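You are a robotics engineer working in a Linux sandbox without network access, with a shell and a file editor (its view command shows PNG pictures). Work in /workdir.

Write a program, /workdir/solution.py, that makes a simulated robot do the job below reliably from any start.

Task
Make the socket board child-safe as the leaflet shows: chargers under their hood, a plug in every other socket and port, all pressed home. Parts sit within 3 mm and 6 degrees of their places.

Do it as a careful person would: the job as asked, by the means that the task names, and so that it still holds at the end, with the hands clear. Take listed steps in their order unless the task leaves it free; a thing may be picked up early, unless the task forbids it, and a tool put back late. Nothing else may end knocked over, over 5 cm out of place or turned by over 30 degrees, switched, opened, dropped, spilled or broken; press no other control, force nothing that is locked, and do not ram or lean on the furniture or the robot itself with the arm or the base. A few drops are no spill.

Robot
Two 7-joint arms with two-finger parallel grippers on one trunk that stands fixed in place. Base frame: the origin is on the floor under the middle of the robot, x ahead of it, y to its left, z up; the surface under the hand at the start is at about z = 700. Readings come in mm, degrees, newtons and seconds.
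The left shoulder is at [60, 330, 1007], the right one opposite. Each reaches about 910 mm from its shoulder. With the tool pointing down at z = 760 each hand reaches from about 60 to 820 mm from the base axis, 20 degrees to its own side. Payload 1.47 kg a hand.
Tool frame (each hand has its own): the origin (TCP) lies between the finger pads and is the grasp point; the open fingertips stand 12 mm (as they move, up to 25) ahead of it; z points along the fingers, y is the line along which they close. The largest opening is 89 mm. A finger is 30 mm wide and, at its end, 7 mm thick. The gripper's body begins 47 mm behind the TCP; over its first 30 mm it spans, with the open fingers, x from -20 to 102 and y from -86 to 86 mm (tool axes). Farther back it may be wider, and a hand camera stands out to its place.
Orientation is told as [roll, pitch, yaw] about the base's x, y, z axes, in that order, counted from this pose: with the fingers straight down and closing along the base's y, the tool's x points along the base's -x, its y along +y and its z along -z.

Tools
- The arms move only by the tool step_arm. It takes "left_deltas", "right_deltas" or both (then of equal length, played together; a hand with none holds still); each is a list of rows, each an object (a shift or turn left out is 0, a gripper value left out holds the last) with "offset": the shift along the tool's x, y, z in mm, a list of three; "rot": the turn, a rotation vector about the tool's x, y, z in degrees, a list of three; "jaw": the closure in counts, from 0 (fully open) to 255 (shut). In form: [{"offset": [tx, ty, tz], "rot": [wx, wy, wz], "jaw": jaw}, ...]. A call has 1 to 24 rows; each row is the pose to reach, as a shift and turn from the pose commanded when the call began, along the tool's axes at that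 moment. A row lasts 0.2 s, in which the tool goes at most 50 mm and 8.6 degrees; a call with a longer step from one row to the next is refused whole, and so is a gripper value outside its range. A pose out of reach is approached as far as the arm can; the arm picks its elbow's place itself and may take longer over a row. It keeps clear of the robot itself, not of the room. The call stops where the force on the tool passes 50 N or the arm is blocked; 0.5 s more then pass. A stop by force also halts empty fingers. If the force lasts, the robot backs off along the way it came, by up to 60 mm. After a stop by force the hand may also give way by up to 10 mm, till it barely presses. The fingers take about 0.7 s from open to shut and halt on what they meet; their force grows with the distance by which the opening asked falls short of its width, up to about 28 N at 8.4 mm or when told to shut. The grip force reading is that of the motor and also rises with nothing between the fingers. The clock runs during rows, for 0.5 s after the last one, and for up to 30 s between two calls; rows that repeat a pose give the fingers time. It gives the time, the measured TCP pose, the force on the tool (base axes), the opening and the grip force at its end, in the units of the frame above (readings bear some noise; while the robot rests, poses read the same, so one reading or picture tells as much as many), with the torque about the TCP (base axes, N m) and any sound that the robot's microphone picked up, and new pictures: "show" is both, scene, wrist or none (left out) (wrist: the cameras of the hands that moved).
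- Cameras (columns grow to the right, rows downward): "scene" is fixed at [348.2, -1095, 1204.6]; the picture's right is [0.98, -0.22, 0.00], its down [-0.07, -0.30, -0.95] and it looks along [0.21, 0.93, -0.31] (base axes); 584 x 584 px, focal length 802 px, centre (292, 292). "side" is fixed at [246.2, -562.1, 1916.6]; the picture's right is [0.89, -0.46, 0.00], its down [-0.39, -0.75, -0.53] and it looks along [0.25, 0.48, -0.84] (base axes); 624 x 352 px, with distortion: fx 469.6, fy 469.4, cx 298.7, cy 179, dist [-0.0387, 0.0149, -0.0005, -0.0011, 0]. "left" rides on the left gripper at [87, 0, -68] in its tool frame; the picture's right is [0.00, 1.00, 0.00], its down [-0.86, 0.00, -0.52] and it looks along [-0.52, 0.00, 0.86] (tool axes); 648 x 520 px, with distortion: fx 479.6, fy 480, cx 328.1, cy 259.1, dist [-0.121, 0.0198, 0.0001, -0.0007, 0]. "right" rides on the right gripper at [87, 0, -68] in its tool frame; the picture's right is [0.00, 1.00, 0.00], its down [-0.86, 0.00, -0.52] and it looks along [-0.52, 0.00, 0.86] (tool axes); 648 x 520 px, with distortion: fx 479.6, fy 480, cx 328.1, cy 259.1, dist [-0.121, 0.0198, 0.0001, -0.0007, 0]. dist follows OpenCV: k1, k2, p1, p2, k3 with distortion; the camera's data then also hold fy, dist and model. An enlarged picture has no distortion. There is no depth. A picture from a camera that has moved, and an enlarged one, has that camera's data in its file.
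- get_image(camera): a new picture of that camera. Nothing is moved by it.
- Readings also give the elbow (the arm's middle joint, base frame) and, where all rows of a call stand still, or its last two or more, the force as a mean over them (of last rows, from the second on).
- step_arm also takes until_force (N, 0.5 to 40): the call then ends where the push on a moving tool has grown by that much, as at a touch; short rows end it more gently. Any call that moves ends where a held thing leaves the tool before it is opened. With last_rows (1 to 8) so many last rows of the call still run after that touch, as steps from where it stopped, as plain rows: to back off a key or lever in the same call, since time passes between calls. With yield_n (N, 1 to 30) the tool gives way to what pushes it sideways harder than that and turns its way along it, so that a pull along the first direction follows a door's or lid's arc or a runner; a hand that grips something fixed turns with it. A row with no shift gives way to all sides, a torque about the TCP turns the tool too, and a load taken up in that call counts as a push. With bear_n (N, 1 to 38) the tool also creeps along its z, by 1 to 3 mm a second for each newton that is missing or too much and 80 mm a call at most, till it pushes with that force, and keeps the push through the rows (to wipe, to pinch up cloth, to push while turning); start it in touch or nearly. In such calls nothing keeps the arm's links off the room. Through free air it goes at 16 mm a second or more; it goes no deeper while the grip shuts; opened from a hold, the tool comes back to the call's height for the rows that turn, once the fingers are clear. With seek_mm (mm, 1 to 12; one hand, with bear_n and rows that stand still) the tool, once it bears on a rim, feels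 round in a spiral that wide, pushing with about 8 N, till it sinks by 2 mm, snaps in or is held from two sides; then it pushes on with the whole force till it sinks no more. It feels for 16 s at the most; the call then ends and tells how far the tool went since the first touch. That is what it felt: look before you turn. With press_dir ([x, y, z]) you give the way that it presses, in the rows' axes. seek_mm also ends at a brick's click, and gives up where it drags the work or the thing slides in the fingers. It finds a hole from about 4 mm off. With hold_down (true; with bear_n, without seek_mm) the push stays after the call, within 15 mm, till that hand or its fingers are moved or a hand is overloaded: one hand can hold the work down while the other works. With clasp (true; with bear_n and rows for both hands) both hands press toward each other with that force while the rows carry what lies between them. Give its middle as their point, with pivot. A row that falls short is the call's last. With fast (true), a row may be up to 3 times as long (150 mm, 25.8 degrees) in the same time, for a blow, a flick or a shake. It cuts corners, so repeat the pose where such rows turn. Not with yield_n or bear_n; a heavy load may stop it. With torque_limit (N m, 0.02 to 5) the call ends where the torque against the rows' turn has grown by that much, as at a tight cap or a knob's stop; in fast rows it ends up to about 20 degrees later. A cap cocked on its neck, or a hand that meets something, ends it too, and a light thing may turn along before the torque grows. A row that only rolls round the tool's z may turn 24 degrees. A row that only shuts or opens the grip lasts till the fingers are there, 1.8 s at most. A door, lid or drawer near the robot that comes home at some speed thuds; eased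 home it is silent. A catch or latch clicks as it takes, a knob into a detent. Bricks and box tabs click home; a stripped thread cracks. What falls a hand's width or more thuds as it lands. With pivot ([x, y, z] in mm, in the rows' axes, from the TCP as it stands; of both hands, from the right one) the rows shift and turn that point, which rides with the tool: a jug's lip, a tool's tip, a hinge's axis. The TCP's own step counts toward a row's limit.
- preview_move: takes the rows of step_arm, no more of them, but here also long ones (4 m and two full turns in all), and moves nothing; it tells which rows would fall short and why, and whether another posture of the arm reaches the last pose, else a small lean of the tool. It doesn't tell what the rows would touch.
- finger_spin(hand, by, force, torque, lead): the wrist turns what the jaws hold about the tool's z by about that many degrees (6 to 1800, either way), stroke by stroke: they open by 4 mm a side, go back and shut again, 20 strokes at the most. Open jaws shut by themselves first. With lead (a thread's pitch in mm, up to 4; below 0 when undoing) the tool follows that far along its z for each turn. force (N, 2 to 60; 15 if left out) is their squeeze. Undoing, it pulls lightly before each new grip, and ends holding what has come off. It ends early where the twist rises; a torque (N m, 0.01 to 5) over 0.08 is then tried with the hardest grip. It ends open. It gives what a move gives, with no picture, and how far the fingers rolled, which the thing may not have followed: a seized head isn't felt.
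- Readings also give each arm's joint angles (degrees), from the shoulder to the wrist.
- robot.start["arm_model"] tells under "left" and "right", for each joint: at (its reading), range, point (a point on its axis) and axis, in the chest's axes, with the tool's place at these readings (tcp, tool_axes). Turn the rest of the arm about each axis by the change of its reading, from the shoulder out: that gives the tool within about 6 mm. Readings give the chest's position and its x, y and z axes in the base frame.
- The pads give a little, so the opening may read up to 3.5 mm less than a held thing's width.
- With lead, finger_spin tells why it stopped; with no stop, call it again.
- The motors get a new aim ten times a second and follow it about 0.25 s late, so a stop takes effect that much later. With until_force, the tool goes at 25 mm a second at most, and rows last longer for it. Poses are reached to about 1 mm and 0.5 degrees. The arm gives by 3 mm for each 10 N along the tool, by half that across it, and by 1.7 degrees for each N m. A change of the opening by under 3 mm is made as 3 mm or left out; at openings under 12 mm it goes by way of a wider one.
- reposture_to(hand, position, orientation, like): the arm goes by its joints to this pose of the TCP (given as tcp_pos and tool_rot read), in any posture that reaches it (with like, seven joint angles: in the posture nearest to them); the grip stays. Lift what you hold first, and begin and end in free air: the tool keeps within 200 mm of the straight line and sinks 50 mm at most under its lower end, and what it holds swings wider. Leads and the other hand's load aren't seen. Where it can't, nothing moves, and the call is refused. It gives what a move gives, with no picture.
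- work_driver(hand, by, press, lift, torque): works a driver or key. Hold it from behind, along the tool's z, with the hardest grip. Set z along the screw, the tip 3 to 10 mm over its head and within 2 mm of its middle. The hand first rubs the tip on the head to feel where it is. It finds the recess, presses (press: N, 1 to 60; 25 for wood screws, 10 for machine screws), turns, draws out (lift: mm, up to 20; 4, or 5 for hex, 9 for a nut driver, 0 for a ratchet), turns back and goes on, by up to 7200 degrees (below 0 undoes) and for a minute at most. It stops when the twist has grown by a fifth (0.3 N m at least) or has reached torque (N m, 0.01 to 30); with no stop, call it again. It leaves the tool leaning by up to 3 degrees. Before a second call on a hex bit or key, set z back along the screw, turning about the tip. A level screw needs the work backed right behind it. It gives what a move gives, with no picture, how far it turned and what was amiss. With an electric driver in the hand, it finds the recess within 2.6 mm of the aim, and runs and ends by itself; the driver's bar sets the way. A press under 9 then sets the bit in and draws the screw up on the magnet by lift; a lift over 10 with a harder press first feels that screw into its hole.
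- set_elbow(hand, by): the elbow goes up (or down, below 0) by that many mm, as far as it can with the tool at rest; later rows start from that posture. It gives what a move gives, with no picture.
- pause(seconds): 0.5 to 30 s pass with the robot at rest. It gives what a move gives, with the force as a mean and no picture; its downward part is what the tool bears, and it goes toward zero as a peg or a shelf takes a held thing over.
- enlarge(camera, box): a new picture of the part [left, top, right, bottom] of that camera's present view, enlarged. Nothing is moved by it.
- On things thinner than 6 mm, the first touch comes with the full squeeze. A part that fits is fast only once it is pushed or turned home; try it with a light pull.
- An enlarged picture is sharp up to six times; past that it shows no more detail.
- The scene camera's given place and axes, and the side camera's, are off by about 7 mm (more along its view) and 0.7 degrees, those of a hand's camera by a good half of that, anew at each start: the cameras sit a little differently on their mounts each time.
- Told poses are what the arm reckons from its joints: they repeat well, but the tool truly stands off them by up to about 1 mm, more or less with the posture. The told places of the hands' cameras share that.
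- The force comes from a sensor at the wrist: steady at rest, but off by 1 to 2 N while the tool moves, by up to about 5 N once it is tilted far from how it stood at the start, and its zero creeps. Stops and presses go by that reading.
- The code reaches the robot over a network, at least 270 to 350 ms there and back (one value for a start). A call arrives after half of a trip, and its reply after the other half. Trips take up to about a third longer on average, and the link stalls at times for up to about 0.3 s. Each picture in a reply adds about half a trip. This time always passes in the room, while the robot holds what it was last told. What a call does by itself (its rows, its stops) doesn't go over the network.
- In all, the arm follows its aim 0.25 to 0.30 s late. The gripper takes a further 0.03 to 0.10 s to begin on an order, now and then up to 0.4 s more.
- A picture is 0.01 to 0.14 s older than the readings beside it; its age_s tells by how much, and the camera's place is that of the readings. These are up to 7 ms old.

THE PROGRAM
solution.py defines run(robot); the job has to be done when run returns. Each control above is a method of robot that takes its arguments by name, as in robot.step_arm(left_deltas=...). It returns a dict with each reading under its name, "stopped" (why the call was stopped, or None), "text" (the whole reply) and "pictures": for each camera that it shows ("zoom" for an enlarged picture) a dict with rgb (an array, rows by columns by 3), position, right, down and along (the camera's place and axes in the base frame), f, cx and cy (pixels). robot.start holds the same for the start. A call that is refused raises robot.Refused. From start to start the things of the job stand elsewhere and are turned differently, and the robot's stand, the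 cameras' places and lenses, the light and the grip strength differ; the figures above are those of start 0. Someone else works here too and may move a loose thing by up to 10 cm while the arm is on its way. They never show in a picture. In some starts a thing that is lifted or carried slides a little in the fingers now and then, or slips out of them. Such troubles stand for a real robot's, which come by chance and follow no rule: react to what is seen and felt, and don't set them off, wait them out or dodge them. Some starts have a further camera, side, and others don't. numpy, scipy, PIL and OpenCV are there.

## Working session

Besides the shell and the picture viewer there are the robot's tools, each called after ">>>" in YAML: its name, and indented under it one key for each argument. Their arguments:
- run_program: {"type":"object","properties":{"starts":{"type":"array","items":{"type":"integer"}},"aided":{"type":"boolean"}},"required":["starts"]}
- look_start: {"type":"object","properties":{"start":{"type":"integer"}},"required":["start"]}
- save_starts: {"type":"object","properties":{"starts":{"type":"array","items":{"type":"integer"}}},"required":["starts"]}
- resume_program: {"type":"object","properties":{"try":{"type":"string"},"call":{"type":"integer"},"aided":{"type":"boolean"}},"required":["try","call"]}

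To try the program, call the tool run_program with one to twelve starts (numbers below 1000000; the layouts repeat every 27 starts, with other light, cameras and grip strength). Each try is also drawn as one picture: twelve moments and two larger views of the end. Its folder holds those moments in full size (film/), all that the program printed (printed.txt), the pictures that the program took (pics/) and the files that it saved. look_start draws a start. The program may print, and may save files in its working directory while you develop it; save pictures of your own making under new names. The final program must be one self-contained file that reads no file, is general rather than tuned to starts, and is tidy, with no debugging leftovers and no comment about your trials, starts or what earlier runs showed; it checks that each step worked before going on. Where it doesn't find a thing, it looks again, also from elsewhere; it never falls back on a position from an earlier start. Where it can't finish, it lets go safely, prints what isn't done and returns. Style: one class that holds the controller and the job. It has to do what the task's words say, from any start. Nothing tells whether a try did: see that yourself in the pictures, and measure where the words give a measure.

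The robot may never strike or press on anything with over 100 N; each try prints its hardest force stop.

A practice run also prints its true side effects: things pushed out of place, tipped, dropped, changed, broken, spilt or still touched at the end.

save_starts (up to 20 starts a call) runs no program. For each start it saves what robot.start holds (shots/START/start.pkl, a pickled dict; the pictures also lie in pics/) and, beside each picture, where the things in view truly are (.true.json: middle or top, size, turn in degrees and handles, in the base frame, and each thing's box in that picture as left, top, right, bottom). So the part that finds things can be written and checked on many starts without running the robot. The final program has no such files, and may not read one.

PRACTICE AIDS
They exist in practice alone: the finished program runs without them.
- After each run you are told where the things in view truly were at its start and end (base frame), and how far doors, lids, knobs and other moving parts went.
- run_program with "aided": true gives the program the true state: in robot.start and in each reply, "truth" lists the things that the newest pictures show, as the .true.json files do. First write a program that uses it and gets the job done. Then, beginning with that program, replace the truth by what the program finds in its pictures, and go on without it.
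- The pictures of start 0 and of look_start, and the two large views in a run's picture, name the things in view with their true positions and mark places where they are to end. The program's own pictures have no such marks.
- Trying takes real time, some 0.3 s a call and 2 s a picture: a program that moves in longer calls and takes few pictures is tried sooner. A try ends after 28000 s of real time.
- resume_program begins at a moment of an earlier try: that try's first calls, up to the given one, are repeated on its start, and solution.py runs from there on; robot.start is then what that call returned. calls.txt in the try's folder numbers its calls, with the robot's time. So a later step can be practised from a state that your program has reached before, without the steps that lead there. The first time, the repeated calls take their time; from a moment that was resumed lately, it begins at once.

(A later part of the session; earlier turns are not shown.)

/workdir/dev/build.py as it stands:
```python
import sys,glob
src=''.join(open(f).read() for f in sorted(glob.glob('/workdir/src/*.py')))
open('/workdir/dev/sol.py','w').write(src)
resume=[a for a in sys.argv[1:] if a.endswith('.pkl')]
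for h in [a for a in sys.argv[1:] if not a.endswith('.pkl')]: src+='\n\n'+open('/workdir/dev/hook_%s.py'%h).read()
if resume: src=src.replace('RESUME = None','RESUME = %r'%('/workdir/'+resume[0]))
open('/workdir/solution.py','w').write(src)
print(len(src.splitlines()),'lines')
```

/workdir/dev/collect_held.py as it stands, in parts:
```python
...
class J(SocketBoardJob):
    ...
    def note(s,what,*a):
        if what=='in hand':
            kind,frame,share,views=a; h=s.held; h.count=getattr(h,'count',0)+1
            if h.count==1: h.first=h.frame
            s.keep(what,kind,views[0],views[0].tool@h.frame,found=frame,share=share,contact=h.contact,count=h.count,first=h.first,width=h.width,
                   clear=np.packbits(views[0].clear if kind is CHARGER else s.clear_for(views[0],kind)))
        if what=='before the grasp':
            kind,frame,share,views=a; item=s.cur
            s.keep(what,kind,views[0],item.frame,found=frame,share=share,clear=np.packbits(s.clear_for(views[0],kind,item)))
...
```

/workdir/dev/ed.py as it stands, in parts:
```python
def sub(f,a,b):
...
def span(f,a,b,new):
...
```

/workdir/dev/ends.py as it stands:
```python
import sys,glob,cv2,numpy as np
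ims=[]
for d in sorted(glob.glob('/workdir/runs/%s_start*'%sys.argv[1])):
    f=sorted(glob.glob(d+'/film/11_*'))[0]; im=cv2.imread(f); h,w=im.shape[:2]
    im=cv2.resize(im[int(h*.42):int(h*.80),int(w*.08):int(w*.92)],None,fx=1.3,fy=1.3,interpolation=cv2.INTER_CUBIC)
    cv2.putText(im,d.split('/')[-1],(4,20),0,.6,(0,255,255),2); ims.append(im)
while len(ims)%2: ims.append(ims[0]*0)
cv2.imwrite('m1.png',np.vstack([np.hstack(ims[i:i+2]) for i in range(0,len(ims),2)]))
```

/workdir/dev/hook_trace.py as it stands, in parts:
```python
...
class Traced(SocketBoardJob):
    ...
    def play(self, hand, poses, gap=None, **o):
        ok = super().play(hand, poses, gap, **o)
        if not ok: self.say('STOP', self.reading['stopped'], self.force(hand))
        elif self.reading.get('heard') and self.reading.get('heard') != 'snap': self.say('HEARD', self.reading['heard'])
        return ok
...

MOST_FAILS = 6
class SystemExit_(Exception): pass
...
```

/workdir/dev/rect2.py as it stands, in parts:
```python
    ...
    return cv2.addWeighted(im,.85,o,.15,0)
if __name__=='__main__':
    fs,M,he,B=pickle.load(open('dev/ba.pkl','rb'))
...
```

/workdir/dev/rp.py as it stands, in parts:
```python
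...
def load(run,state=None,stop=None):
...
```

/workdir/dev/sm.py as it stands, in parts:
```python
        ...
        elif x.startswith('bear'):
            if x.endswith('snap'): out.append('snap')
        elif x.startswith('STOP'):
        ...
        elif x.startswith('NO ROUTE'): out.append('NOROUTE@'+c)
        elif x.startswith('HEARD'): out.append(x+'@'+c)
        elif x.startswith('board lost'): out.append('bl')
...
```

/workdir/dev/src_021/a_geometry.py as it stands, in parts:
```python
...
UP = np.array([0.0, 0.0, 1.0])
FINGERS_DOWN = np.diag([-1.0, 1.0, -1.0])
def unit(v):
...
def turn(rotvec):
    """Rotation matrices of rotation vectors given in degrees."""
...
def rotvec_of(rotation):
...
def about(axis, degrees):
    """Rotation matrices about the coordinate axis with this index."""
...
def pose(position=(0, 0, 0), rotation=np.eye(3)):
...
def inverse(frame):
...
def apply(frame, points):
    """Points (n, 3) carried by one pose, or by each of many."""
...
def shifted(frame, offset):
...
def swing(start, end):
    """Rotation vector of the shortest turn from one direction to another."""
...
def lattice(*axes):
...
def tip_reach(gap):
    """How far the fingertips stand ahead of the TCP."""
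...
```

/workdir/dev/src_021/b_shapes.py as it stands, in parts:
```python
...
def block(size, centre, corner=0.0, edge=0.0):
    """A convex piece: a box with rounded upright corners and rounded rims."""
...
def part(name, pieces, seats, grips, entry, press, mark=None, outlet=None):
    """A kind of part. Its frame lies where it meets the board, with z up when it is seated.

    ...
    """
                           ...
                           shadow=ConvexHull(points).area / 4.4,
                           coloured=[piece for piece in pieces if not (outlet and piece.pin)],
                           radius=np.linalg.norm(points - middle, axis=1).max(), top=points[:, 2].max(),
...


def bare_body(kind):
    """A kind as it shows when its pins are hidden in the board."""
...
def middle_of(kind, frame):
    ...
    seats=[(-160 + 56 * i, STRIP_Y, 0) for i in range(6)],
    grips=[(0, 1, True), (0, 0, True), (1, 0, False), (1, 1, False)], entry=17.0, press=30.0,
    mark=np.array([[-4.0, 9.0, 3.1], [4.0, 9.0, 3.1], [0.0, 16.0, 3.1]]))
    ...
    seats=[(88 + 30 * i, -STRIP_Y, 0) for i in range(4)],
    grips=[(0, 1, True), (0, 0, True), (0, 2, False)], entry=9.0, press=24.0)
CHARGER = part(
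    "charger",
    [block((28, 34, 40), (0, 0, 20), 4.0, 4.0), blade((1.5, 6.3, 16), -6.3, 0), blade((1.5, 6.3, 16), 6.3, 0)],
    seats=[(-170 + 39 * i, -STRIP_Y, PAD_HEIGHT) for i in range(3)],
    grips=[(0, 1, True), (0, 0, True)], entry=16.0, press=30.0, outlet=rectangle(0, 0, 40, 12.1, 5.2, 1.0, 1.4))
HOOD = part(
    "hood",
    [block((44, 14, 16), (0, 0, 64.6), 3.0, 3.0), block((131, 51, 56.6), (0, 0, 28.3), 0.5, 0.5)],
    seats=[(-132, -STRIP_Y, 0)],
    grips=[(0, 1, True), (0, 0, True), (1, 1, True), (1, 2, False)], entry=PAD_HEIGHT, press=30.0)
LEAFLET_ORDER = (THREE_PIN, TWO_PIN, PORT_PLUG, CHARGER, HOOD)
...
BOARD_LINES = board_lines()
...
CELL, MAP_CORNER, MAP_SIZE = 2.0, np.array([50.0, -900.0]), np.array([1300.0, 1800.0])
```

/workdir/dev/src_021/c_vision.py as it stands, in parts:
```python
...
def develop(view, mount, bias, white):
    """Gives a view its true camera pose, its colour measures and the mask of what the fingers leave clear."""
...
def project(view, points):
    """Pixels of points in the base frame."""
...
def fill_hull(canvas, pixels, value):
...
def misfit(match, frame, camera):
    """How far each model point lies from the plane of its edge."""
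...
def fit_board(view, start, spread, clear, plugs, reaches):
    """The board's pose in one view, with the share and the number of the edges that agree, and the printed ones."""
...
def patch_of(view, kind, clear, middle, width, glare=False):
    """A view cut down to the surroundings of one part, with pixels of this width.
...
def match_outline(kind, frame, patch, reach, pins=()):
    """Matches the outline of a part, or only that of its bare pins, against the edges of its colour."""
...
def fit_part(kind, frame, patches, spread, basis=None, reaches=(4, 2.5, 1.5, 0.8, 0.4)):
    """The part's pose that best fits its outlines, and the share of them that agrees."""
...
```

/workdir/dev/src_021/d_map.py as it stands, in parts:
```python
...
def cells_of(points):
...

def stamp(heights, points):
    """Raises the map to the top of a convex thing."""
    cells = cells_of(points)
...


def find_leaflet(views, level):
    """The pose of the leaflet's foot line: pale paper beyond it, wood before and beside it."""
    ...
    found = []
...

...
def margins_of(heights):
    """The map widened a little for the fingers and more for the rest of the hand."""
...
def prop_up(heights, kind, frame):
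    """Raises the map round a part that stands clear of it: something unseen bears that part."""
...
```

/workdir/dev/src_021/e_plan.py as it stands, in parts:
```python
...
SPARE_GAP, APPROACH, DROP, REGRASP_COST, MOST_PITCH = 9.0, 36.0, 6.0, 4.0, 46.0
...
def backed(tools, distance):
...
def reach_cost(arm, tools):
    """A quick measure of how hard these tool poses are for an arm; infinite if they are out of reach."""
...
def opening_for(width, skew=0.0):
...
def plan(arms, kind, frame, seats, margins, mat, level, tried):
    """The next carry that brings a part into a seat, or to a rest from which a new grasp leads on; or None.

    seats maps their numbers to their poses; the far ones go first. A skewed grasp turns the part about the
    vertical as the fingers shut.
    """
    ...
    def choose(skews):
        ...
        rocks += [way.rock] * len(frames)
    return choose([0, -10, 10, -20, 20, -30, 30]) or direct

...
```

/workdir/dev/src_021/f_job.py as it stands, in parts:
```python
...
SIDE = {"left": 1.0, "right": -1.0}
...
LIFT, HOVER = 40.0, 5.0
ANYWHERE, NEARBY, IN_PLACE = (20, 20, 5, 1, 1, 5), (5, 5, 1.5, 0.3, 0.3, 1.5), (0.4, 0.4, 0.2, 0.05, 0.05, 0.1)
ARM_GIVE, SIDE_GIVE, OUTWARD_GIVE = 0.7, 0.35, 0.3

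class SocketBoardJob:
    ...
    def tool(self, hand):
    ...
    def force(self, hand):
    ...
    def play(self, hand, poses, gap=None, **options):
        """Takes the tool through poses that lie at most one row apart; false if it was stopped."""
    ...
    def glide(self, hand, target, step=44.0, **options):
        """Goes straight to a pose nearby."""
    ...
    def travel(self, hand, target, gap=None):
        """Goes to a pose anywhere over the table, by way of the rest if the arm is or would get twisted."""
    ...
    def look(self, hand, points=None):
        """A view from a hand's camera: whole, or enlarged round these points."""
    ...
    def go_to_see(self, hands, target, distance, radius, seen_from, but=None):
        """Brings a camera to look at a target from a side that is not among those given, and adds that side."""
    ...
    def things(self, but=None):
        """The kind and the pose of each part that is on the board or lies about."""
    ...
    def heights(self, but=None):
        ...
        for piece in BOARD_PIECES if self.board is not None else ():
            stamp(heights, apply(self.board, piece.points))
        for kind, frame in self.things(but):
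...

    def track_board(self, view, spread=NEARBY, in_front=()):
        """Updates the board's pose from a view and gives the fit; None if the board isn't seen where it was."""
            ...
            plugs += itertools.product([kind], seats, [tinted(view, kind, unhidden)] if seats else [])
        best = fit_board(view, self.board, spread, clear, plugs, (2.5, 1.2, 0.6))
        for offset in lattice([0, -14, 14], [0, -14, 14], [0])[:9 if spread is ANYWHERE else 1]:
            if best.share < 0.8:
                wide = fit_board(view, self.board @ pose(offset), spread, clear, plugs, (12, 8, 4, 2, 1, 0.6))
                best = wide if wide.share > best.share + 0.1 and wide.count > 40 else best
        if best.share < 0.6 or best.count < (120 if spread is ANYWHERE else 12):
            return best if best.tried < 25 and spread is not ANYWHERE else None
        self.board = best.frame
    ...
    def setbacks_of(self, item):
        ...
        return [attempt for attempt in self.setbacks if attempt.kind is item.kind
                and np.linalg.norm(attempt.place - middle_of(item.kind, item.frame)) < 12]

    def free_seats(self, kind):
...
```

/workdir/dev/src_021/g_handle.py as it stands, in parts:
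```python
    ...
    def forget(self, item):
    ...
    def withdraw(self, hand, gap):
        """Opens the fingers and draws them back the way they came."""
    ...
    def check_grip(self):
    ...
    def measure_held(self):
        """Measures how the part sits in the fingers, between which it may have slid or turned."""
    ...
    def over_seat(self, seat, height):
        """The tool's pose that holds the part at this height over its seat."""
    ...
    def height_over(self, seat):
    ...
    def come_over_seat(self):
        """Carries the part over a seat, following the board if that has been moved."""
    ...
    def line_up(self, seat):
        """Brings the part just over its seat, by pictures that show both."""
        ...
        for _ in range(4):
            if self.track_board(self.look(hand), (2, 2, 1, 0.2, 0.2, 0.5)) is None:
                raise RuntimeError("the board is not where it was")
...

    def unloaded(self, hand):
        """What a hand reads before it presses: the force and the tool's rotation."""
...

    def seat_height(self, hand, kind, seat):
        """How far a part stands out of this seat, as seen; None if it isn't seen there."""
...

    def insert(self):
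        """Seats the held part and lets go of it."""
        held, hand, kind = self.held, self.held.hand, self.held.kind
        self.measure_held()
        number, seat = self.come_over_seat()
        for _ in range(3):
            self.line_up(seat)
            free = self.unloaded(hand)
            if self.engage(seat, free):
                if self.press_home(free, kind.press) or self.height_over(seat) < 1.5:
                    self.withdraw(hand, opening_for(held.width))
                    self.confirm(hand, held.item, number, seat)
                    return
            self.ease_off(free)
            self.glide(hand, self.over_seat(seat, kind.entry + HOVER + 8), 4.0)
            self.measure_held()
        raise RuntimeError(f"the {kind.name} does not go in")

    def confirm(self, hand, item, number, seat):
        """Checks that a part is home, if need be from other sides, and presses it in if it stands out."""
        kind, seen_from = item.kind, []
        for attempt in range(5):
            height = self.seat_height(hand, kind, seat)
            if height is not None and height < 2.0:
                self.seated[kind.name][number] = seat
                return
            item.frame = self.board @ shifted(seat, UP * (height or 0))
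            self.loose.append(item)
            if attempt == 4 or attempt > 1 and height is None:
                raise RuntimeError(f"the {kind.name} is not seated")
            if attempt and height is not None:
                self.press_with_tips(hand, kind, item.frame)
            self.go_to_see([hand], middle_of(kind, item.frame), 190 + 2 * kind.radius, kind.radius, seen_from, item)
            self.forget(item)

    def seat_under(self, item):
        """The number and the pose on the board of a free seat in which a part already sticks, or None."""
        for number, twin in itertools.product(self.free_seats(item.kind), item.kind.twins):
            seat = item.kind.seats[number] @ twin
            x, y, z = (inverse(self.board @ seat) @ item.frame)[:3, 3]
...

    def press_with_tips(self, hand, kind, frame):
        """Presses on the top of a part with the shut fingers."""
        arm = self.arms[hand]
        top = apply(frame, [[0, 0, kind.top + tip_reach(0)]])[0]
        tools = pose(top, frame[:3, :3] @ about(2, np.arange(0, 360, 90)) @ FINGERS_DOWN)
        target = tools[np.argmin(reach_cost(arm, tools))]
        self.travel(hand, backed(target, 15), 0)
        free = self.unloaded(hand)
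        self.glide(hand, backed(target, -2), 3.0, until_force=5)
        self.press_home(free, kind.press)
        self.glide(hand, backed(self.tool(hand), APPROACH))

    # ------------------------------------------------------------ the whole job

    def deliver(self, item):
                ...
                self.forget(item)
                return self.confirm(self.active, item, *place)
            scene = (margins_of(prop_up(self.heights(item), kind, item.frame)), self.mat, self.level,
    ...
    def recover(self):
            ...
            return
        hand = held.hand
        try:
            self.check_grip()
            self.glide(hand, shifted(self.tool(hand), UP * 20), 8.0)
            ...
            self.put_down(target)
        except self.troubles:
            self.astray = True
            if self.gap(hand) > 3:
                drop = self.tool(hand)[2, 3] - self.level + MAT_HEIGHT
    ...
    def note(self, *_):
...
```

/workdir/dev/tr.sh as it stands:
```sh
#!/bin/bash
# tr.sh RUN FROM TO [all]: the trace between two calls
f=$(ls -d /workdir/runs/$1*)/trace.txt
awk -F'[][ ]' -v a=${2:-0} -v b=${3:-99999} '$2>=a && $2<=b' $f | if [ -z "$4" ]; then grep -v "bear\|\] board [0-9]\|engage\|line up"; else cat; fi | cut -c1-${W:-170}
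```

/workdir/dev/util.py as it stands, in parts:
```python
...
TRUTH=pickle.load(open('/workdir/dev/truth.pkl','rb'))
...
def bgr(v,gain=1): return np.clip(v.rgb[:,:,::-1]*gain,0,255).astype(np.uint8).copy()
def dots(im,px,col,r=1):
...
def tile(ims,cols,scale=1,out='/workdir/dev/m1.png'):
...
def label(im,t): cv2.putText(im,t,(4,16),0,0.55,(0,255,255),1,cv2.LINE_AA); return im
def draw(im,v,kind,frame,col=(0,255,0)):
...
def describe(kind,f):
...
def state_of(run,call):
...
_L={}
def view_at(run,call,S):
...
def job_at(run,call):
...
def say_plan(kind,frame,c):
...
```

```bash
cd /workdir/dev; cat > heldutil.py <<'E'
from util import *
def items(kind,what='in hand',pat='*'):
    for f in sorted(glob.glob('/workdir/dev/held/%s.pkl'%pat)):
        for d in pickle.load(open(f,'rb')):
            if d['kind'].startswith(kind) and d['what']==what:
                d=SimpleNamespace(**d); d.run=f.split('/')[-1][:-4]; yield d
def view(d):
    rgb=cv2.imdecode(d.rgb,1).astype(np.float32)
    v=develop(SimpleNamespace(rgb=rgb,inside=np.ones(rgb.shape[:2],np.uint8),f=d.f,centre=d.centre,hand=d.hand,gap=d.gap,told_tool=d.told_tool),d.mount,d.bias,d.white)
    return v,np.unpackbits(d.clear)[:v.clear.size].reshape(v.clear.shape)
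E
cat > t24.py <<'E'
from heldutil import *
def variant(kind,i,size,centre,c,e):
    P=list(kind.pieces); P[i]=block(size,centre,c,e)
    return SimpleNamespace(**{**vars(kind),'pieces':P,'coloured':[p for p in P if not(kind.outlet and p.pin)]})
def ray_shift(kind,v,clear,start,ref,spread,basis):
    patch=patch_of(v,kind,clear,middle_of(kind,start),kind.radius/170,glare=True)
    f=start
    for _ in range(3): f,share=fit_part(kind,f,[patch],spread,basis,(0.9,0.6,0.4,0.3))
    m=match_outline(kind,f,patch,0.5); e=misfit(m,f,patch.camera)
    r=unit(middle_of(kind,ref)-v.camera[:3,3]); dm=middle_of(kind,f)-middle_of(kind,ref)
    return dm@r, np.linalg.norm(dm-(dm@r)*r), np.mean(np.minimum(abs(e),0.3))
if __name__=='__main__':
    name=sys.argv[1]; K=[k for k in LEAFLET_ORDER if k.name.startswith(name)][0]
    V={'now':K}
    if name=='port':
        for r in (2.5,3,3.5): V['r%.1f'%r]=variant(K,0,(13,18,15),(0,0,7.5),r,r)
    R={}
    for what in ('before the grasp','in hand'):
        for d in items(name,what):
            if d.share<0.7: continue
            v,clear=view(d)
            for n,k in V.items():
                if what=='in hand':
                    if d.count>3: continue
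                    R.setdefault((what,n,d.width),[]).append(ray_shift(k,v,clear,d.found,v.tool@d.first,[6,0.9,6,1,5,1],v.tool@pose(d.contact)))
                else: R.setdefault((what,n,0),[]).append(ray_shift(k,v,clear,d.found,d.expected,[6,6,6,1,1,2],None))
    for key,x in sorted(R.items()):
        x=np.array(x); print(name,key,len(x),'along med %.2f iqr %.2f..%.2f | across %.2f | resid %.3f'%(np.median(x[:,0]),*np.percentile(x[:,0],[25,75]),np.median(x[:,1]),x[:,2].mean()))
E
(python t24.py port; python t24.py hood) > o1.txt & (python t24.py three; python t24.py two; python t24.py charg) > o2.txt; wait; cat o1.txt o2.txt
```

```text
port ('before the grasp', 'now', 0) 41 along med -0.26 iqr -0.74..0.22 | across 0.44 | resid 0.040
port ('before the grasp', 'r2.5', 0) 41 along med -1.54 iqr -2.55..-0.66 | across 0.47 | resid 0.070
port ('before the grasp', 'r3.0', 0) 41 along med -2.03 iqr -2.92..-1.36 | across 0.54 | resid 0.071
port ('before the grasp', 'r3.5', 0) 41 along med -2.83 iqr -3.76..-2.07 | across 0.65 | resid 0.076
port ('in hand', 'now', np.float64(13.0)) 46 along med 1.55 iqr 1.03..2.77 | across 0.79 | resid 0.034
port ('in hand', 'now', np.float64(18.0)) 70 along med 0.33 iqr -0.66..1.58 | across 0.78 | resid 0.024
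port ('in hand', 'r2.5', np.float64(13.0)) 46 along med -0.81 iqr -1.34..0.19 | across 0.79 | resid 0.044
port ('in hand', 'r2.5', np.float64(18.0)) 70 along med -2.33 iqr -3.75..-0.78 | across 0.70 | resid 0.033
port ('in hand', 'r3.0', np.float64(13.0)) 46 along med -3.22 iqr -3.64..-2.15 | across 0.82 | resid 0.063
port ('in hand', 'r3.0', np.float64(18.0)) 70 along med -1.09 iqr -4.52..0.43 | across 0.85 | resid 0.038
port ('in hand', 'r3.5', np.float64(13.0)) 46 along med -1.55 iqr -3.23..-0.01 | across 0.90 | resid 0.063
port ('in hand', 'r3.5', np.float64(18.0)) 70 along med -0.71 iqr -2.28..0.50 | across 0.81 | resid 0.035
hood ('before the grasp', 'now', 0) 21 along med -0.01 iqr -0.23..0.25 | across 0.54 | resid 0.071
hood ('in hand', 'now', np.float64(14.0)) 9 along med 0.35 iqr 0.15..0.67 | across 1.12 | resid 0.057
hood ('in hand', 'now', np.float64(44.0)) 18 along med -0.33 iqr -0.47..0.35 | across 0.95 | resid 0.078
hood ('in hand', 'now', np.float64(51.0)) 3 along med 0.29 iqr 0.05..0.31 | across 0.56 | resid 0.078
hood ('in hand', 'now', np.float64(56.6)) 6 along med 1.51 iqr -0.26..1.71 | across 0.63 | resid 0.065
three ('before the grasp', 'now', 0) 65 along med -0.74 iqr -1.22..-0.52 | across 0.39 | resid 0.043
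three ('in hand', 'now', np.float64(12.0)) 115 along med 0.30 iqr -0.24..0.96 | across 0.89 | resid 0.040
three ('in hand', 'now', np.float64(24.0)) 54 along med -0.01 iqr -0.67..0.45 | across 0.90 | resid 0.022
three ('in hand', 'now', np.float64(36.0)) 16 along med -0.35 iqr -1.68..0.54 | across 1.02 | resid 0.054
two ('before the grasp', 'now', 0) 28 along med -1.00 iqr -1.21..-0.57 | across 0.59 | resid 0.070
two ('in hand', 'now', np.float64(12.0)) 82 along med 0.13 iqr -0.40..1.00 | across 0.76 | resid 0.045
charg ('before the grasp', 'now', 0) 27 along med 0.90 iqr 0.57..1.16 | across 0.57 | resid 0.097
charg ('in hand', 'now', np.float64(28.0)) 27 along med 1.34 iqr -0.02..1.77 | across 0.99 | resid 0.068
charg ('in hand', 'now', np.float64(34.0)) 51 along med 0.64 iqr -0.16..1.55 | across 0.81 | resid 0.058
```

```bash
cd /workdir/dev; cat t19.py; grep -h "board lost" -B2 ../runs/02[12]*/trace.txt | grep -v "^--" | cut -c1-100 | grep -B1 "board lost" | grep -v "^--"; python - <<'E'
from util import *
print([ (s,[ (round(x['centre'][0]),x['yaw'],x['tilt']) for x in TRUTH[s] if x['name']=='socket board'][0]) for s in range(27)])
import collections
c=collections.Counter()
for r in ('022_start29','022_start35','022_start31'):
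    for n,k,rep in logs.load('/workdir/runs/'+r):
        if isinstance(rep,dict) and rep.get('heard'): c[str(rep['heard']),'seek_mm' in k]+=1
print(c)
E
```

```text
# board tracking on logged views
from util import *
run=sys.argv[1]; L=logs.load(run); _L={run:L}; import util; util._L[run]=L
for c in range(int(sys.argv[2]),int(sys.argv[3])+1):
    if L[c][0] in('get_image','enlarge'):
        job=job_at(run,c); S=state_of(run,c); v=view_at(run,c,S); job.held=None; b=job.board; t=time.time()
        hood=[(HOOD,b@HOOD.seats[0])] if len(sys.argv)>4 else []
        f=job.track_board(v,NEARBY,hood); d=inverse(b)@job.board
        print(c,L[c][0][:3],None if f is None else '%.2f %d/%d lines %d'%(f.share,f.count,f.tried,len(f.lines.points)),d[:3,3],rotvec_of(d[:3,:3]),'%.2fs'%(time.time()-t))
[456 743] in hand two-pin plug [559.0, 42.8, 783.0] tilt 1 yaw -22 share 1.00 moved [0.0, 0.1, -0.0]
[456 743] board lost
[399 684] in hand two-pin plug [608.6, 68.5, 785.1] tilt 0 yaw -90 share 1.00 moved [0.3, -0.0, -0.3
[399 684] board lost
[810 1298] bear -12.0 [-0.0, 0.2, 0.1] [2.9, -0.5, 0.4] None
[813 1301] board lost
[814 1301] board lost
[374 621] in hand two-pin plug [541.4, 104.5, 783.6] tilt 1 yaw -24 share 1.00 moved [0.1, 0.0, -0.2
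[374 621] board lost
[692 1121] in hand hood [699.9, 32.5, 849.3] tilt 1 yaw 156 share 0.96 moved [0.1, -0.3, -0.6] [-0.1
[695 1127] board lost
[341 565] in hand two-pin plug [511.0, 64.0, 782.8] tilt 1 yaw -24 share 1.00 moved [0.1, -0.0, -0.1
[341 565] board lost
[550 869] in hand port plug [532.8, -185.2, 779.4] tilt 1 yaw 94 share 1.00 moved [-0.9, -0.1, 0.5] 
[550 869] board lost
[581 915] in hand port plug [527.0, -126.5, 778.4] tilt 0 yaw -86 share 1.00 moved [-0.2, -0.0, 0.1]
[581 915] board lost
[(0, (619, -22.0, 0)), (1, (663, -90.0, 0)), (2, (529, 5.0, 1)), (3, (660, -170.0, 0)), (4, (562, 156.0, 1)), (5, (530, 156.0, 1)), (6, (578, -86.0, 0)), (7, (518, 156.0, 1)), (8, (585, -101.0, 0)), (9, (611, -150.0, 0)), (10, (663, -90.0, 0)), (11, (641, -173.0, 0)), (12, (652, -1.0, 0)), (13, (544, 164.0, 1)), (14, (589, 1.0, 0)), (15, (538, -105.0, 0)), (16, (550, -170.0, 0)), (17, (635, 8.0, 0)), (18, (588, -158.0, 0)), (19, (668, 8.0, 0)), (20, (568, -24.0, 1)), (21, (528, -158.0, 1)), (22, (564, 136.0, 0)), (23, (578, 8.0, 0)), (24, (603, 169.0, 0)), (25, (534, 30.0, 1)), (26, (559, -174.0, 0))]
Counter({('snap', False): 46, ('snap', True): 3})
```

```bash
cd /workdir/dev; cat > t25.py <<'E'
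# t25.py run:call ... : board model drawn on logged views
from util import *
import util
ims=[]
for a in sys.argv[1:]:
    r,c=a.split(':'); run=glob.glob('/workdir/runs/'+r)[0]; c=int(c)
    job=job_at(run,c); S=state_of(run,c); v=view_at(run,c,S); im=bgr(v,1.3)
    dots(im,project(v,apply(job.board,BOARD_LINES.points)),(0,0,255))
    for k,f in job.things(): draw(im,v,bare_body(k),f)
    ims.append(label(im,a)); util._L.clear()
tile(ims,min(3,len(ims)),0.75)
E
python t25.py 022_start31:691 022_start31:695 022_start29:813 022_start29:802 022_start33:549 022_start33:550
```

```text
(no output)
```

View /workdir/dev/m1.png

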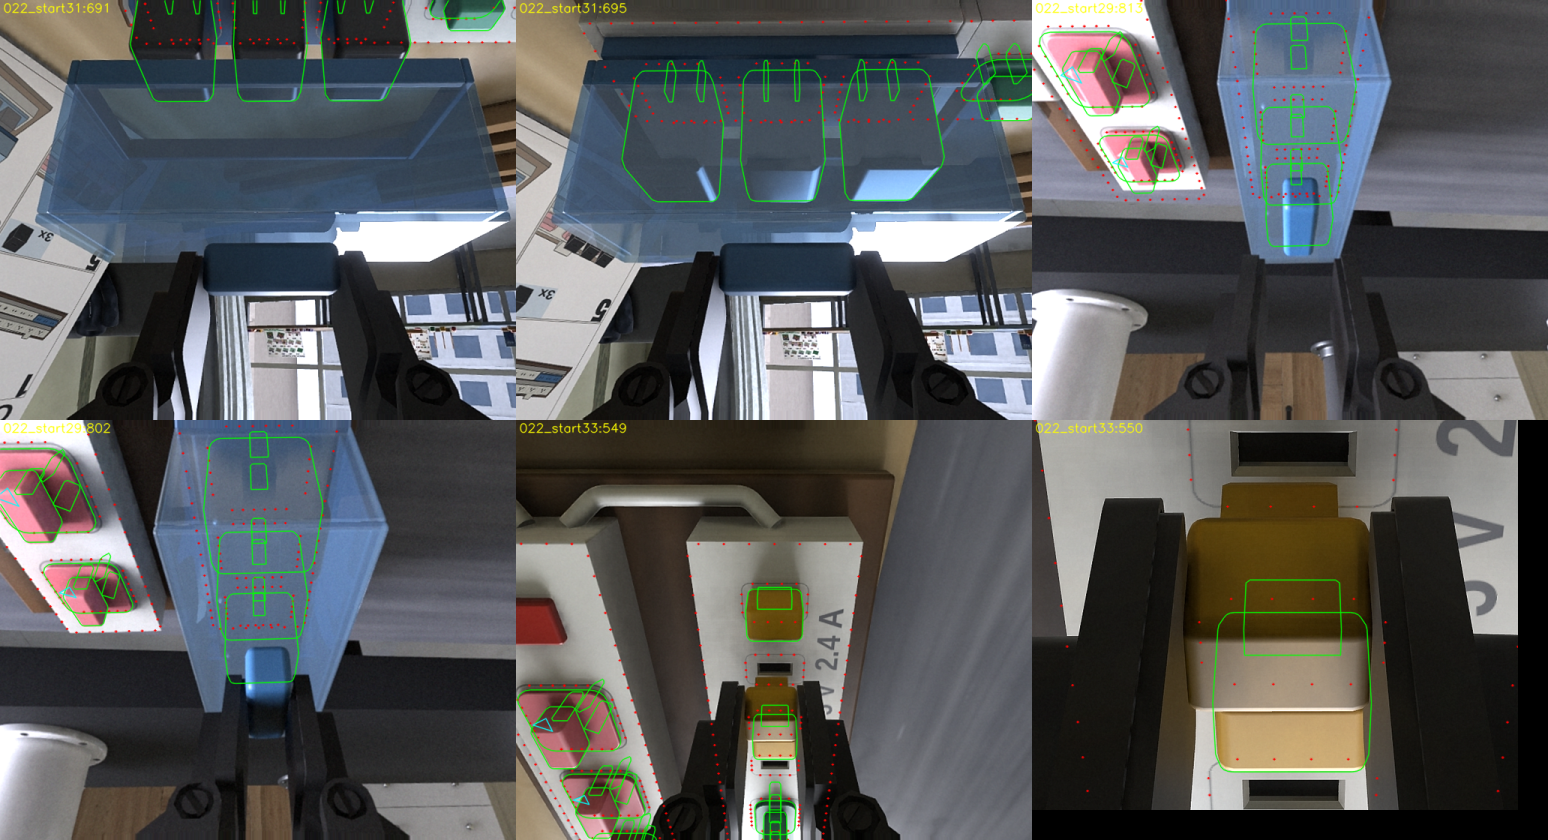

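```bash
cd /workdir/dev; python - <<'E'
from ed import *
span('src/d_map.py','def stamp(','def find_leaflet','''def stamp(heights, points, normal=UP):
    """Raises the map to the top of a convex thing, taken as a plane with this normal."""
    cells = cells_of(points)
    low, high = np.maximum(cells.min(0).astype(int) - 1, 0), np.maximum(cells.max(0).astype(int) + 3, 0)
    window = heights[low[1]:high[1], low[0]:high[0]]
    if window.size:
        inside = np.zeros(window.shape, np.uint8)
        fill_hull(inside, cells - low, 1)
        y, x = (np.indices(window.shape) + low[::-1, None, None]) * CELL + MAP_CORNER[::-1, None, None]
        np.maximum(window, inside * ((points @ normal).max() - normal[0] * x - normal[1] * y) / normal[2], out=window)


''')
sub('src/f_job.py','stamp(heights, apply(self.board, piece.points))','stamp(heights, apply(self.board, piece.points), self.board[:3, 2])')
span('src/f_job.py','''        best = fit_board(view, self.board, spread, clear, plugs, (2.5, 1.2, 0.6))''','''        if best.share < 0.6''','''        best = fit_board(view, self.board, spread, clear, plugs, (2.5, 1.2, 0.6))
        offsets = lattice([0, -14, 14], [0, -14, 14], [0])[:9 if spread is ANYWHERE else 1]
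        for starts, reaches in ((self.tipped_boards(), (4, 2.5, 1.2, 0.6)), (self.board @ pose(offsets), (12, 8, 4, 2, 1, 0.6))):
            for start in starts if best.share < 0.8 and spread is not IN_PLACE else ():
                other = fit_board(view, start, spread, clear, plugs, reaches)
                best = other if other.share > best.share + 0.1 and other.count > 40 else best
''')
sub('src/f_job.py','''    def track_board(''','''    def mat_edge(self):
        return np.array([MAP_CORNER[0] + CELL * cv2.boundingRect(self.mat)[0], 0.0, self.level])

    def tipped_boards(self):
        """The poses that the board takes as it tips over the mat's front edge."""
        if self.mat is None:
            return []
        edge, now = self.mat_edge(), np.degrees(np.arcsin(self.board[0, 2]))
        return pose(edge, about(1, -now - np.arange(0.4, 7, 1.3))) @ pose(-edge) @ self.board

    def track_board(''')
sub('src/f_job.py','''np.linalg.norm(attempt.place - middle_of(item.kind, item.frame)) < 12]''','''np.linalg.norm(attempt.place - middle_of(item.kind, item.frame)) < item.kind.radius]''')
sub('src/e_plan.py','return choose([0, -10, 10, -20, 20, -30, 30]) or direct','return choose([0] if kind in (CHARGER, HOOD) else [0, -10, 10, -20, 20]) or direct')
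sub('src/e_plan.py','''A skewed grasp turns the part about the
    vertical as the fingers shut.''','''A skewed grasp turns a small plug about the
    vertical as the fingers shut.''')
s=open('/workdir/src/b_shapes.py').read()
s=s.replace('press=30.0','press=35.0').replace('press=24.0','press=28.0'); open('/workdir/src/b_shapes.py','w').write(s)
sub('src/g_handle.py','''(2, 2, 1, 0.2, 0.2, 0.5)) is None:''','''(2, 2, 1, 0.2, 0.2, 0.5)) is None and self.held.kind is not HOOD:''')
span('src/g_handle.py','    def unloaded(','    def seat_height(','''    def begin_press(self, hand, point):
        """Notes what a hand reads before it presses on this point: the force and the tool's rotation."""
        tool = self.tool(hand)
        return SimpleNamespace(hand=hand, force=self.force(hand), rotation=tool[:3, :3], normal=self.board[:3, 2],
                               point=apply(inverse(tool), point[None]), snapped=False)

    def push(self, press):
        return (self.force(press.hand) - press.force) @ press.normal

    def listen(self, press):
        press.snapped = press.snapped or "snap" in str(self.reading.get("heard"))

    def bear_down(self, press, force, most):
        """Shifts the tool's aim toward this push along the board's normal, away from any push or lean across it."""
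        hand, normal, tool = press.hand, press.normal, self.tool(press.hand)
        step = np.clip(ARM_GIVE * (force - self.push(press)), -most, most)
        across = self.force(hand) - press.force - self.push(press) * normal
        outward = unit((tool[:3, 3] - self.arms[hand].shoulder) * [1, 1, 0])
        shift = SIDE_GIVE * across - step * (normal + OUTWARD_GIVE * outward)
        lean = np.clip(rotvec_of(press.rotation @ tool[:3, :3].T), -0.7, 0.7)
        shares = np.array([[0.4], [0.8], [1.0], [1.0]])
        self.play(hand, pose(tool[:3, 3] + shares * shift, turn(shares * lean) @ tool[:3, :3]))
        self.listen(press)
        self.note("bear", step, lean, self.force(hand) - press.force, self.reading.get("heard"))

    def follow_tilt(self, press):
        """Turns the tool along with the board, which may tip when it is pressed beyond the mat's edge."""
        tool = self.tool(press.hand)
        point = apply(tool, press.point)[0]
        if press.snapped or point[0] > self.mat_edge()[0]:
            return
        self.track_board(self.look(press.hand), TIPPING)
        tilt = swing(press.normal, self.board[:3, 2])
        if np.linalg.norm(tilt) > 0.8:
            self.glide(press.hand, pose(point, turn(tilt)) @ pose(-point) @ tool)
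            self.listen(press)
            press.normal, press.rotation = self.board[:3, 2], turn(tilt) @ press.rotation
            self.note("tilt", tilt, self.force(press.hand) - press.force)

    def press_up_to(self, press, force):
        """Presses ever harder, till the push reaches this force or the part has snapped home."""
        for _ in range(12):
            if self.push(press) > (min(force, 12) if press.snapped else force):
                return
            self.bear_down(press, min(self.push(press) + 8, force + 3), 6.0)
            self.follow_tilt(press)

    def ease_off(self, press):
        for _ in range(5):
            if self.push(press) < 4:
                return
            self.bear_down(press, 1.0, 12.0)

    def engage(self, seat, press, feel):
        """Lets the part into the seat under a light push, and feels round for that unless it is plainly in."""
        hand, entry = press.hand, self.held.kind.entry
        heights = (HOVER - 1, HOVER - 1, 2, 0, -1.5, -3, -4.5, -4.5)
        self.play(hand, np.array([self.over_seat(seat, entry + height) for height in heights]), until_force=9)
        self.listen(press)
        self.press_up_to(press, 7)
        self.note("engage", (inverse(self.board @ seat) @ self.tool(hand) @ self.held.frame)[:3, 3] - UP * entry, self.force(hand) - press.force)
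        if not press.snapped and (feel or self.height_over(seat) > entry - 5):
            self.ease_off(press)
            down = self.tool(hand)[:3, :3].T @ -press.normal
            self.play(hand, self.tool(hand)[None], bear_n=10, seek_mm=4, press_dir=down.tolist())
            self.listen(press)
            self.follow_tilt(press)
            self.note("engage", (inverse(self.board @ seat) @ self.tool(hand) @ self.held.frame)[:3, 3] - UP * entry, self.force(hand) - press.force)

''')
span('src/g_handle.py','    def insert(','    def seat_under(','''    def insert(self):
        """Seats the held part and lets go of it."""
        held, hand, kind = self.held, self.held.hand, self.held.kind
        self.measure_held()
        number, seat = self.come_over_seat()
        for attempt in range(3):
            self.line_up(seat)
            board, press = self.board, self.begin_press(hand, (self.tool(hand) @ held.frame)[:3, 3])
            self.engage(seat, press, feel=attempt > 0)
            if press.snapped or self.height_over(seat) < kind.entry - 2.5:
                self.press_up_to(press, kind.press)
            self.ease_off(press)
            sunk, self.board = self.height_over(seat) < min(kind.entry - 6, 6), board
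            if press.snapped or sunk:
                self.withdraw(hand, opening_for(held.width))
                return self.confirm(hand, held.item, number, seat, press.snapped)
            self.glide(hand, self.over_seat(seat, kind.entry + HOVER + 8), 4.0)
            self.measure_held()
        raise RuntimeError(f"the {kind.name} does not go in")

    def confirm(self, hand, item, number, seat, pressed):
        """Checks that a part is home, if need be from other sides; presses it in if it stands out or made no snap."""
        kind, seen_from = item.kind, []
        for attempt in range(5):
            height = self.seat_height(hand, kind, seat)
            if height is not None and height < 2.0 and pressed:
                self.seated[kind.name][number] = seat
                return
            item.frame = self.board @ shifted(seat, UP * max(height or 0, 0))
            self.loose.append(item)
            if attempt == 4 or attempt > 1 and height is None:
                raise RuntimeError(f"the {kind.name} is not seated")
            if height is not None and (attempt or not pressed):
                self.press_with_tips(hand, kind, item.frame)
                pressed = True
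            self.go_to_see([hand], middle_of(kind, item.frame), 190 + 2 * kind.radius, kind.radius, seen_from, item)
            self.forget(item)

''')
span('src/g_handle.py','    def press_with_tips(','    # ------------------------------------------------------------ the whole job','''    def press_with_tips(self, hand, kind, frame):
        """Presses on the top of a part with the shut fingers."""
        top = apply(frame, [[0, 0, kind.top]])[0]
        tools = backed(pose(top, frame[:3, :3] @ about(2, np.arange(0, 360, 90)) @ FINGERS_DOWN), tip_reach(0))
        target = tools[np.argmin(reach_cost(self.arms[hand], tools))]
        self.travel(hand, backed(target, 15), 0)
        board, press = self.board, self.begin_press(hand, top + 15 * frame[:3, 2])
        self.glide(hand, backed(target, -2), 3.0, until_force=5)
        self.press_up_to(press, kind.press)
        self.ease_off(press)
        self.glide(hand, backed(self.tool(hand), APPROACH), 8.0)
        self.board = board

''')
sub('src/g_handle.py','return self.confirm(self.active, item, *place)','return self.confirm(self.active, item, *place, pressed=False)')
sub('src/f_job.py','''ARM_GIVE, SIDE''','''TIPPING = (2, 2, 4, 1.5, 1.5, 1)
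ARM_GIVE, SIDE''')
sub('src/g_handle.py','''        hand = held.hand
        try:
            self.check_grip()''','''        hand, self.astray = held.hand, True
        try:
            self.check_grip()''')
sub('src/g_handle.py','''        except self.troubles:
            self.astray = True
''','''        except self.troubles:
''')
E
sed -i 's/MOST_FAILS = 6/MOST_FAILS = 10/' hook_trace.py
sed -i "s/elif self.reading.get('heard') and self.reading.get('heard') != 'snap'/if self.reading.get('heard')/" hook_trace.py
sed -i "s/            if x.endswith('snap'): out.append('snap')/            pass/; s/elif x.startswith('HEARD'): out.append(x+'@'+c)/elif x.startswith('HEARD'): out.append('snap' if x=='HEARD snap' else x+'@'+c)\n        elif x.startswith('tilt'): out.append('T%.0f'%eval(re.findall(r'\\\\[[^\\\\]]*\\\\]',x)[0])[1])/" sm.py; tail -8 sm.py
python build.py log trace; python - <<'E'
from util import *
run='/workdir/runs/022_start29'
job=job_at(run,813); print(job.mat_edge())
S=state_of(run,813); v=view_at(run,813,S); job.held=None; b=job.board
f=job.track_board(v,(3, 3, 1, 0.2, 0.2, 1),[(HOOD,b@HOOD.seats[0])]); print(f and (f.share,f.count), job.board[:3,2],job.board[:3,3])
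run='/workdir/runs/022_start35'
job=job_at(run,733)
for c in (776,794):
    job=job_at(run,c); item=[i for i in job.loose if i.kind is HOOD][0]
    print(describe(HOOD,item.frame)); scene=(margins_of(prop_up(job.heights(item),HOOD,item.frame)),job.mat,job.level,[])
    print(say_plan(HOOD,item.frame,plan(job.arms,HOOD,item.frame,job.free_seats(HOOD),*scene)))
E
```

```text
            elif 'as was asked' not in x: out.append('STOP@%s(%s)'%(c,x[28:70]))
        elif x.startswith('SETBACK'): out.append('!!@%s %s!!'%(c,x[8:]))
        elif x.startswith('NO ROUTE'): out.append('NOROUTE@'+c)
        elif x.startswith('HEARD'): out.append('snap' if x=='HEARD snap' else x+'@'+c)
        elif x.startswith('tilt'): out.append('T%.0f'%eval(re.findall(r'\[[^\]]*\]',x)[0])[1])
        elif x.startswith('board lost'): out.append('bl')
        elif x.startswith('final'): out.append(x)
    print(' '.join(out))
2157 lines
[474.     0.   714.68]
(np.float64(0.9493087557603687), np.int64(206)) [-0.06 -0.    1.  ] [498.11 178.34 755.41]
[811.3  80.2 781.8] tilt 90 yaw 119
left w51 sk0 seat None cost 8.3 pitch 53 picktilt 38 endtilt 52 end [770.  300.  745.9] tilt 0 yaw 150
[825.9  76.5 781.7] tilt 90 yaw -89
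left w51 sk0 seat None cost 8.3 pitch 53 picktilt 37 endtilt 52 end [770.  300.  745.9] tilt 0 yaw 150
```

```bash
cd /workdir/dev; python build.py log trace runs/022_start29/state0214.pkl
```

```text
2157 lines
```

>>> resume_program:
  try: "022_start29"
  call: 214

```text
start 29: the program ran to its end; ended at 1210 s after 562 calls; force stops 0; side effects: none; picture: runs/023_start29/film.png
truly, at the start (base frame, mm): socket board middle [529.0, 189.0, 738.0], turned 5.0 degrees; wall charger middle [536.0, 455.0, 747.0], turned -90.0 degrees; wall charger middle [600.0, 455.0, 747.0], turned -90.0 degrees; wall charger middle [664.0, 455.0, 747.0], turned -90.0 degrees; three-pin safety plug middle [533.0, 358.0, 735.0], turned -90.0 degrees; three-pin safety plug middle [629.0, 357.0, 735.0], turned -114.0 degrees; three-pin safety plug middle [800.0, 266.0, 732.0], turned 121.0 degrees; three-pin safety plug middle [868.0, 331.0, 731.0], turned -175.0 degrees; three-pin safety plug middle [722.0, 360.0, 735.0], turned 88.0 degrees; three-pin safety plug middle [804.0, 459.0, 732.0], turned -35.0 degrees; two-pin safety plug middle [550.0, -195.0, 735.0], turned -90.0 degrees; two-pin safety plug middle [605.0, -195.0, 735.0], turned -90.0 degrees; two-pin safety plug middle [660.0, -195.0, 735.0], turned -90.0 degrees; port plug middle [541.0, -270.0, 738.0], turned -90.0 degrees; port plug middle [587.0, -270.0, 738.0], turned -90.0 degrees; port plug middle [633.0, -270.0, 738.0], turned -90.0 degrees
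truly, at the end (base frame, mm): socket board middle [516.0, 191.0, 738.0], turned 4.0 degrees; wall charger middle [427.0, 129.0, 775.0], turned -176.0 degrees; wall charger middle [388.0, 126.0, 774.0], turned -176.0 degrees; wall charger middle [349.0, 124.0, 774.0], turned -176.0 degrees; three-pin safety plug middle [633.0, 231.0, 757.0], turned 4.0 degrees; three-pin safety plug middle [577.0, 227.0, 756.0], turned 4.0 degrees; three-pin safety plug middle [465.0, 220.0, 755.0], turned 4.0 degrees; three-pin safety plug middle [354.0, 212.0, 754.0], turned 4.0 degrees; three-pin safety plug middle [521.0, 223.0, 755.0], turned 4.0 degrees; three-pin safety plug middle [410.0, 216.0, 754.0], turned 4.0 degrees; two-pin safety plug middle [563.0, 138.0, 756.0], turned -176.0 degrees; two-pin safety plug middle [521.0, 135.0, 756.0], turned -176.0 degrees; two-pin safety plug middle [479.0, 132.0, 755.0], turned -177.0 degrees; port plug middle [607.0, 141.0, 759.0], turned 4.0 degrees; port plug middle [637.0, 143.0, 759.0], turned 4.0 degrees; port plug middle [667.0, 145.0, 760.0], turned 4.0 degrees
Setback: the move was stopped: stopped in row 7 (right hand): the held thing left the tool; the commanded pose is now the measured one.
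All parts are seated.
time 1209.8 calls 563
```

```bash
cd /workdir/dev; ls ../runs | tail -3; python sm.py 023 | cut -c1-260; ./tr.sh 023_start29 38 75 all | cut -c1-140
```

```text
022_start33
022_start35
023_start29
# 023_start29

0 three i.85/t60 L:w36,p90>N h.00(3,1|-0)@16 i.89/t59 L:w12,p15>0 T-2 T-1 snap S0.4/.00 
70 two-p i.90/t1 R:w12,p8>2 snap S1.2/.99 
104 two-p i.82/t1 R:w12,p0>1 STOP@119( hand): the held thing left the tool; the ) !!@119 the move was stopped: stopped in row 7 (right hand): the held thing left the tool; the commanded pose is now the measured one!! L02431 
140 two-p i.93/t1 L:w12,p0>1 snap S0.6/.97 
173 two-p i.84/t1 R:w12,p0>0 snap S0.6/.97 
205 port i.80/t5 R:w18,p15>0 h.92(-0,0|4)@218 snap S-1.1/.00 
236 port i.83/t5 R:w18,p15>1 h.90(2,-2|5)@249 snap S-1.2/.00 
268 port i.86/t6 R:w18,p23>2 seek snap S-1.2/.00 
306 port i.84/t4 R:w18,p38>3 h.00(1,0|3)@319 h.99(-0,1|-3)@323 seek snap bl S-2.0/.00 
342 charg i.80/t0 L:w28,p0>2 T-2 T-2 snap S-0.3/.96 
383 charg i.77/t2 L:w34,p0>1 T-2 T-2 snap S-0.5/.99 
422 charg i.83/t1 L:w34,p0>0 T-2 T-1 snap S-0.5/.98 
463 hood i.93/t90 L:w56,p90>N i.31/t90 i.85/t90 L:w51,p53>N i.91/t0 L:w51,p0>0 h.00(3,0|-0)@536 seek T-2 T-2 snap S1.9/.85
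[41 417] in hand three-pin plug [628.7, 3.3, 775.2] tilt 60 yaw 60 share 0.99 moved [1.0, -0.2, 1.0] [-0.3, 1.3, 0.0]
[44 421] board 0.95 197/97 [-0.4, 0.38, -0.03] [0.07, -0.06, 0.04]
[45 421] in hand three-pin plug [360.0, 202.2, 801.3] tilt 1 yaw 6 share 1.00 moved [0.1, -0.0, -0.5] [0.1, -0.1, 0.1]
[47 424] board 0.97 236/82 [0.24, -0.18, 0.28] [0.02, 0.02, -0.01]
[48 424] in hand three-pin plug [360.4, 202.9, 781.6] tilt 0 yaw 6 share 0.99 moved [-0.2, 0.0, 0.3] [0.0, -0.0, 0.1]
[48 424] board 0.92 23/25 [-0.01, -0.03, -0.0] [-0.0, -0.0, 0.01]
[48 424] line up 0.8 0.4
[50 429] bear 2.6 [-0.5, 0.0, 0.5] [-0.7, 0.4, 5.9] None
[51 429] board 0.97 228/70 [-1.35, 0.37, 0.42] [-0.1, -1.58, 0.17]
[52 431] tilt [0.1, -1.6, -0.0] [2.4, 1.5, 3.2]
[53 432] bear 4.8 [0.1, 0.3, 0.1] [1.7, -0.4, 5.1] None
[54 432] board 0.97 228/66 [0.19, -0.22, 1.18] [-0.34, 0.05, 0.02]
[55 435] bear 3.5 [0.1, 0.1, 0.1] [0.6, -2.3, 5.0] None
[56 435] board 0.95 224/65 [-0.91, 0.23, -0.06] [-0.23, -0.99, 0.07]
[57 436] tilt [-0.5, -1.0, -0.0] [2.0, -1.2, 4.8]
[58 438] bear 3.7 [0.2, -0.3, -0.0] [0.2, -2.4, 5.5] None
[59 438] board 0.93 222/60 [0.2, -0.0, 0.32] [-0.02, -0.09, -0.04]
[60 440] bear 3.2 [-0.1, 0.1, 0.1] [0.8, -0.3, 5.9] None
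[61 440] board 0.87 200/41 [-1.13, 0.31, -0.17] [-0.24, -0.56, 0.03]
[62 442] bear 2.9 [-0.2, 0.2, 0.1] [-0.7, 0.6, 10.6] None
[63 442] board 0.88 206/44 [0.19, -0.25, 0.45] [-0.12, -0.03, -0.06]
[63 442] engage [2.2, 0.7, -12.9] [-0.7, 0.6, 10.6]
[64 444] HEARD snap
[64 444] bear 5.6 [-0.3, -0.1, -0.2] [1.2, -0.2, 12.3] snap
[65 446] bear -7.9 [0.4, 0.3, -0.1] [1.0, -0.1, 4.5] None
[66 448] bear -2.4 [0.1, -0.5, 0.0] [2.7, -0.7, 1.8] None
[69 451] board 0.96 213/79 [-0.33, 0.04, -0.07] [0.01, -0.0, 0.05]
[70 451] board 1.00 105/21 [-0.19, -0.01, 0.0] [-0.0, -0.0, 0.01]
[70 451] seated three-pin plug [362.7, 203.8, 759.9] tilt 0 yaw 6 share 1.00 [0.6, 0.07, 0.39]
[70 451] === deliver two-pin plug [ 548. -193.  745.]
[72 458] straighten left [ 28.  -2. -10. 144.   7.  50.  19.]
```

```bash
cd /workdir/dev; python build.py log trace
```

```text
2157 lines
```

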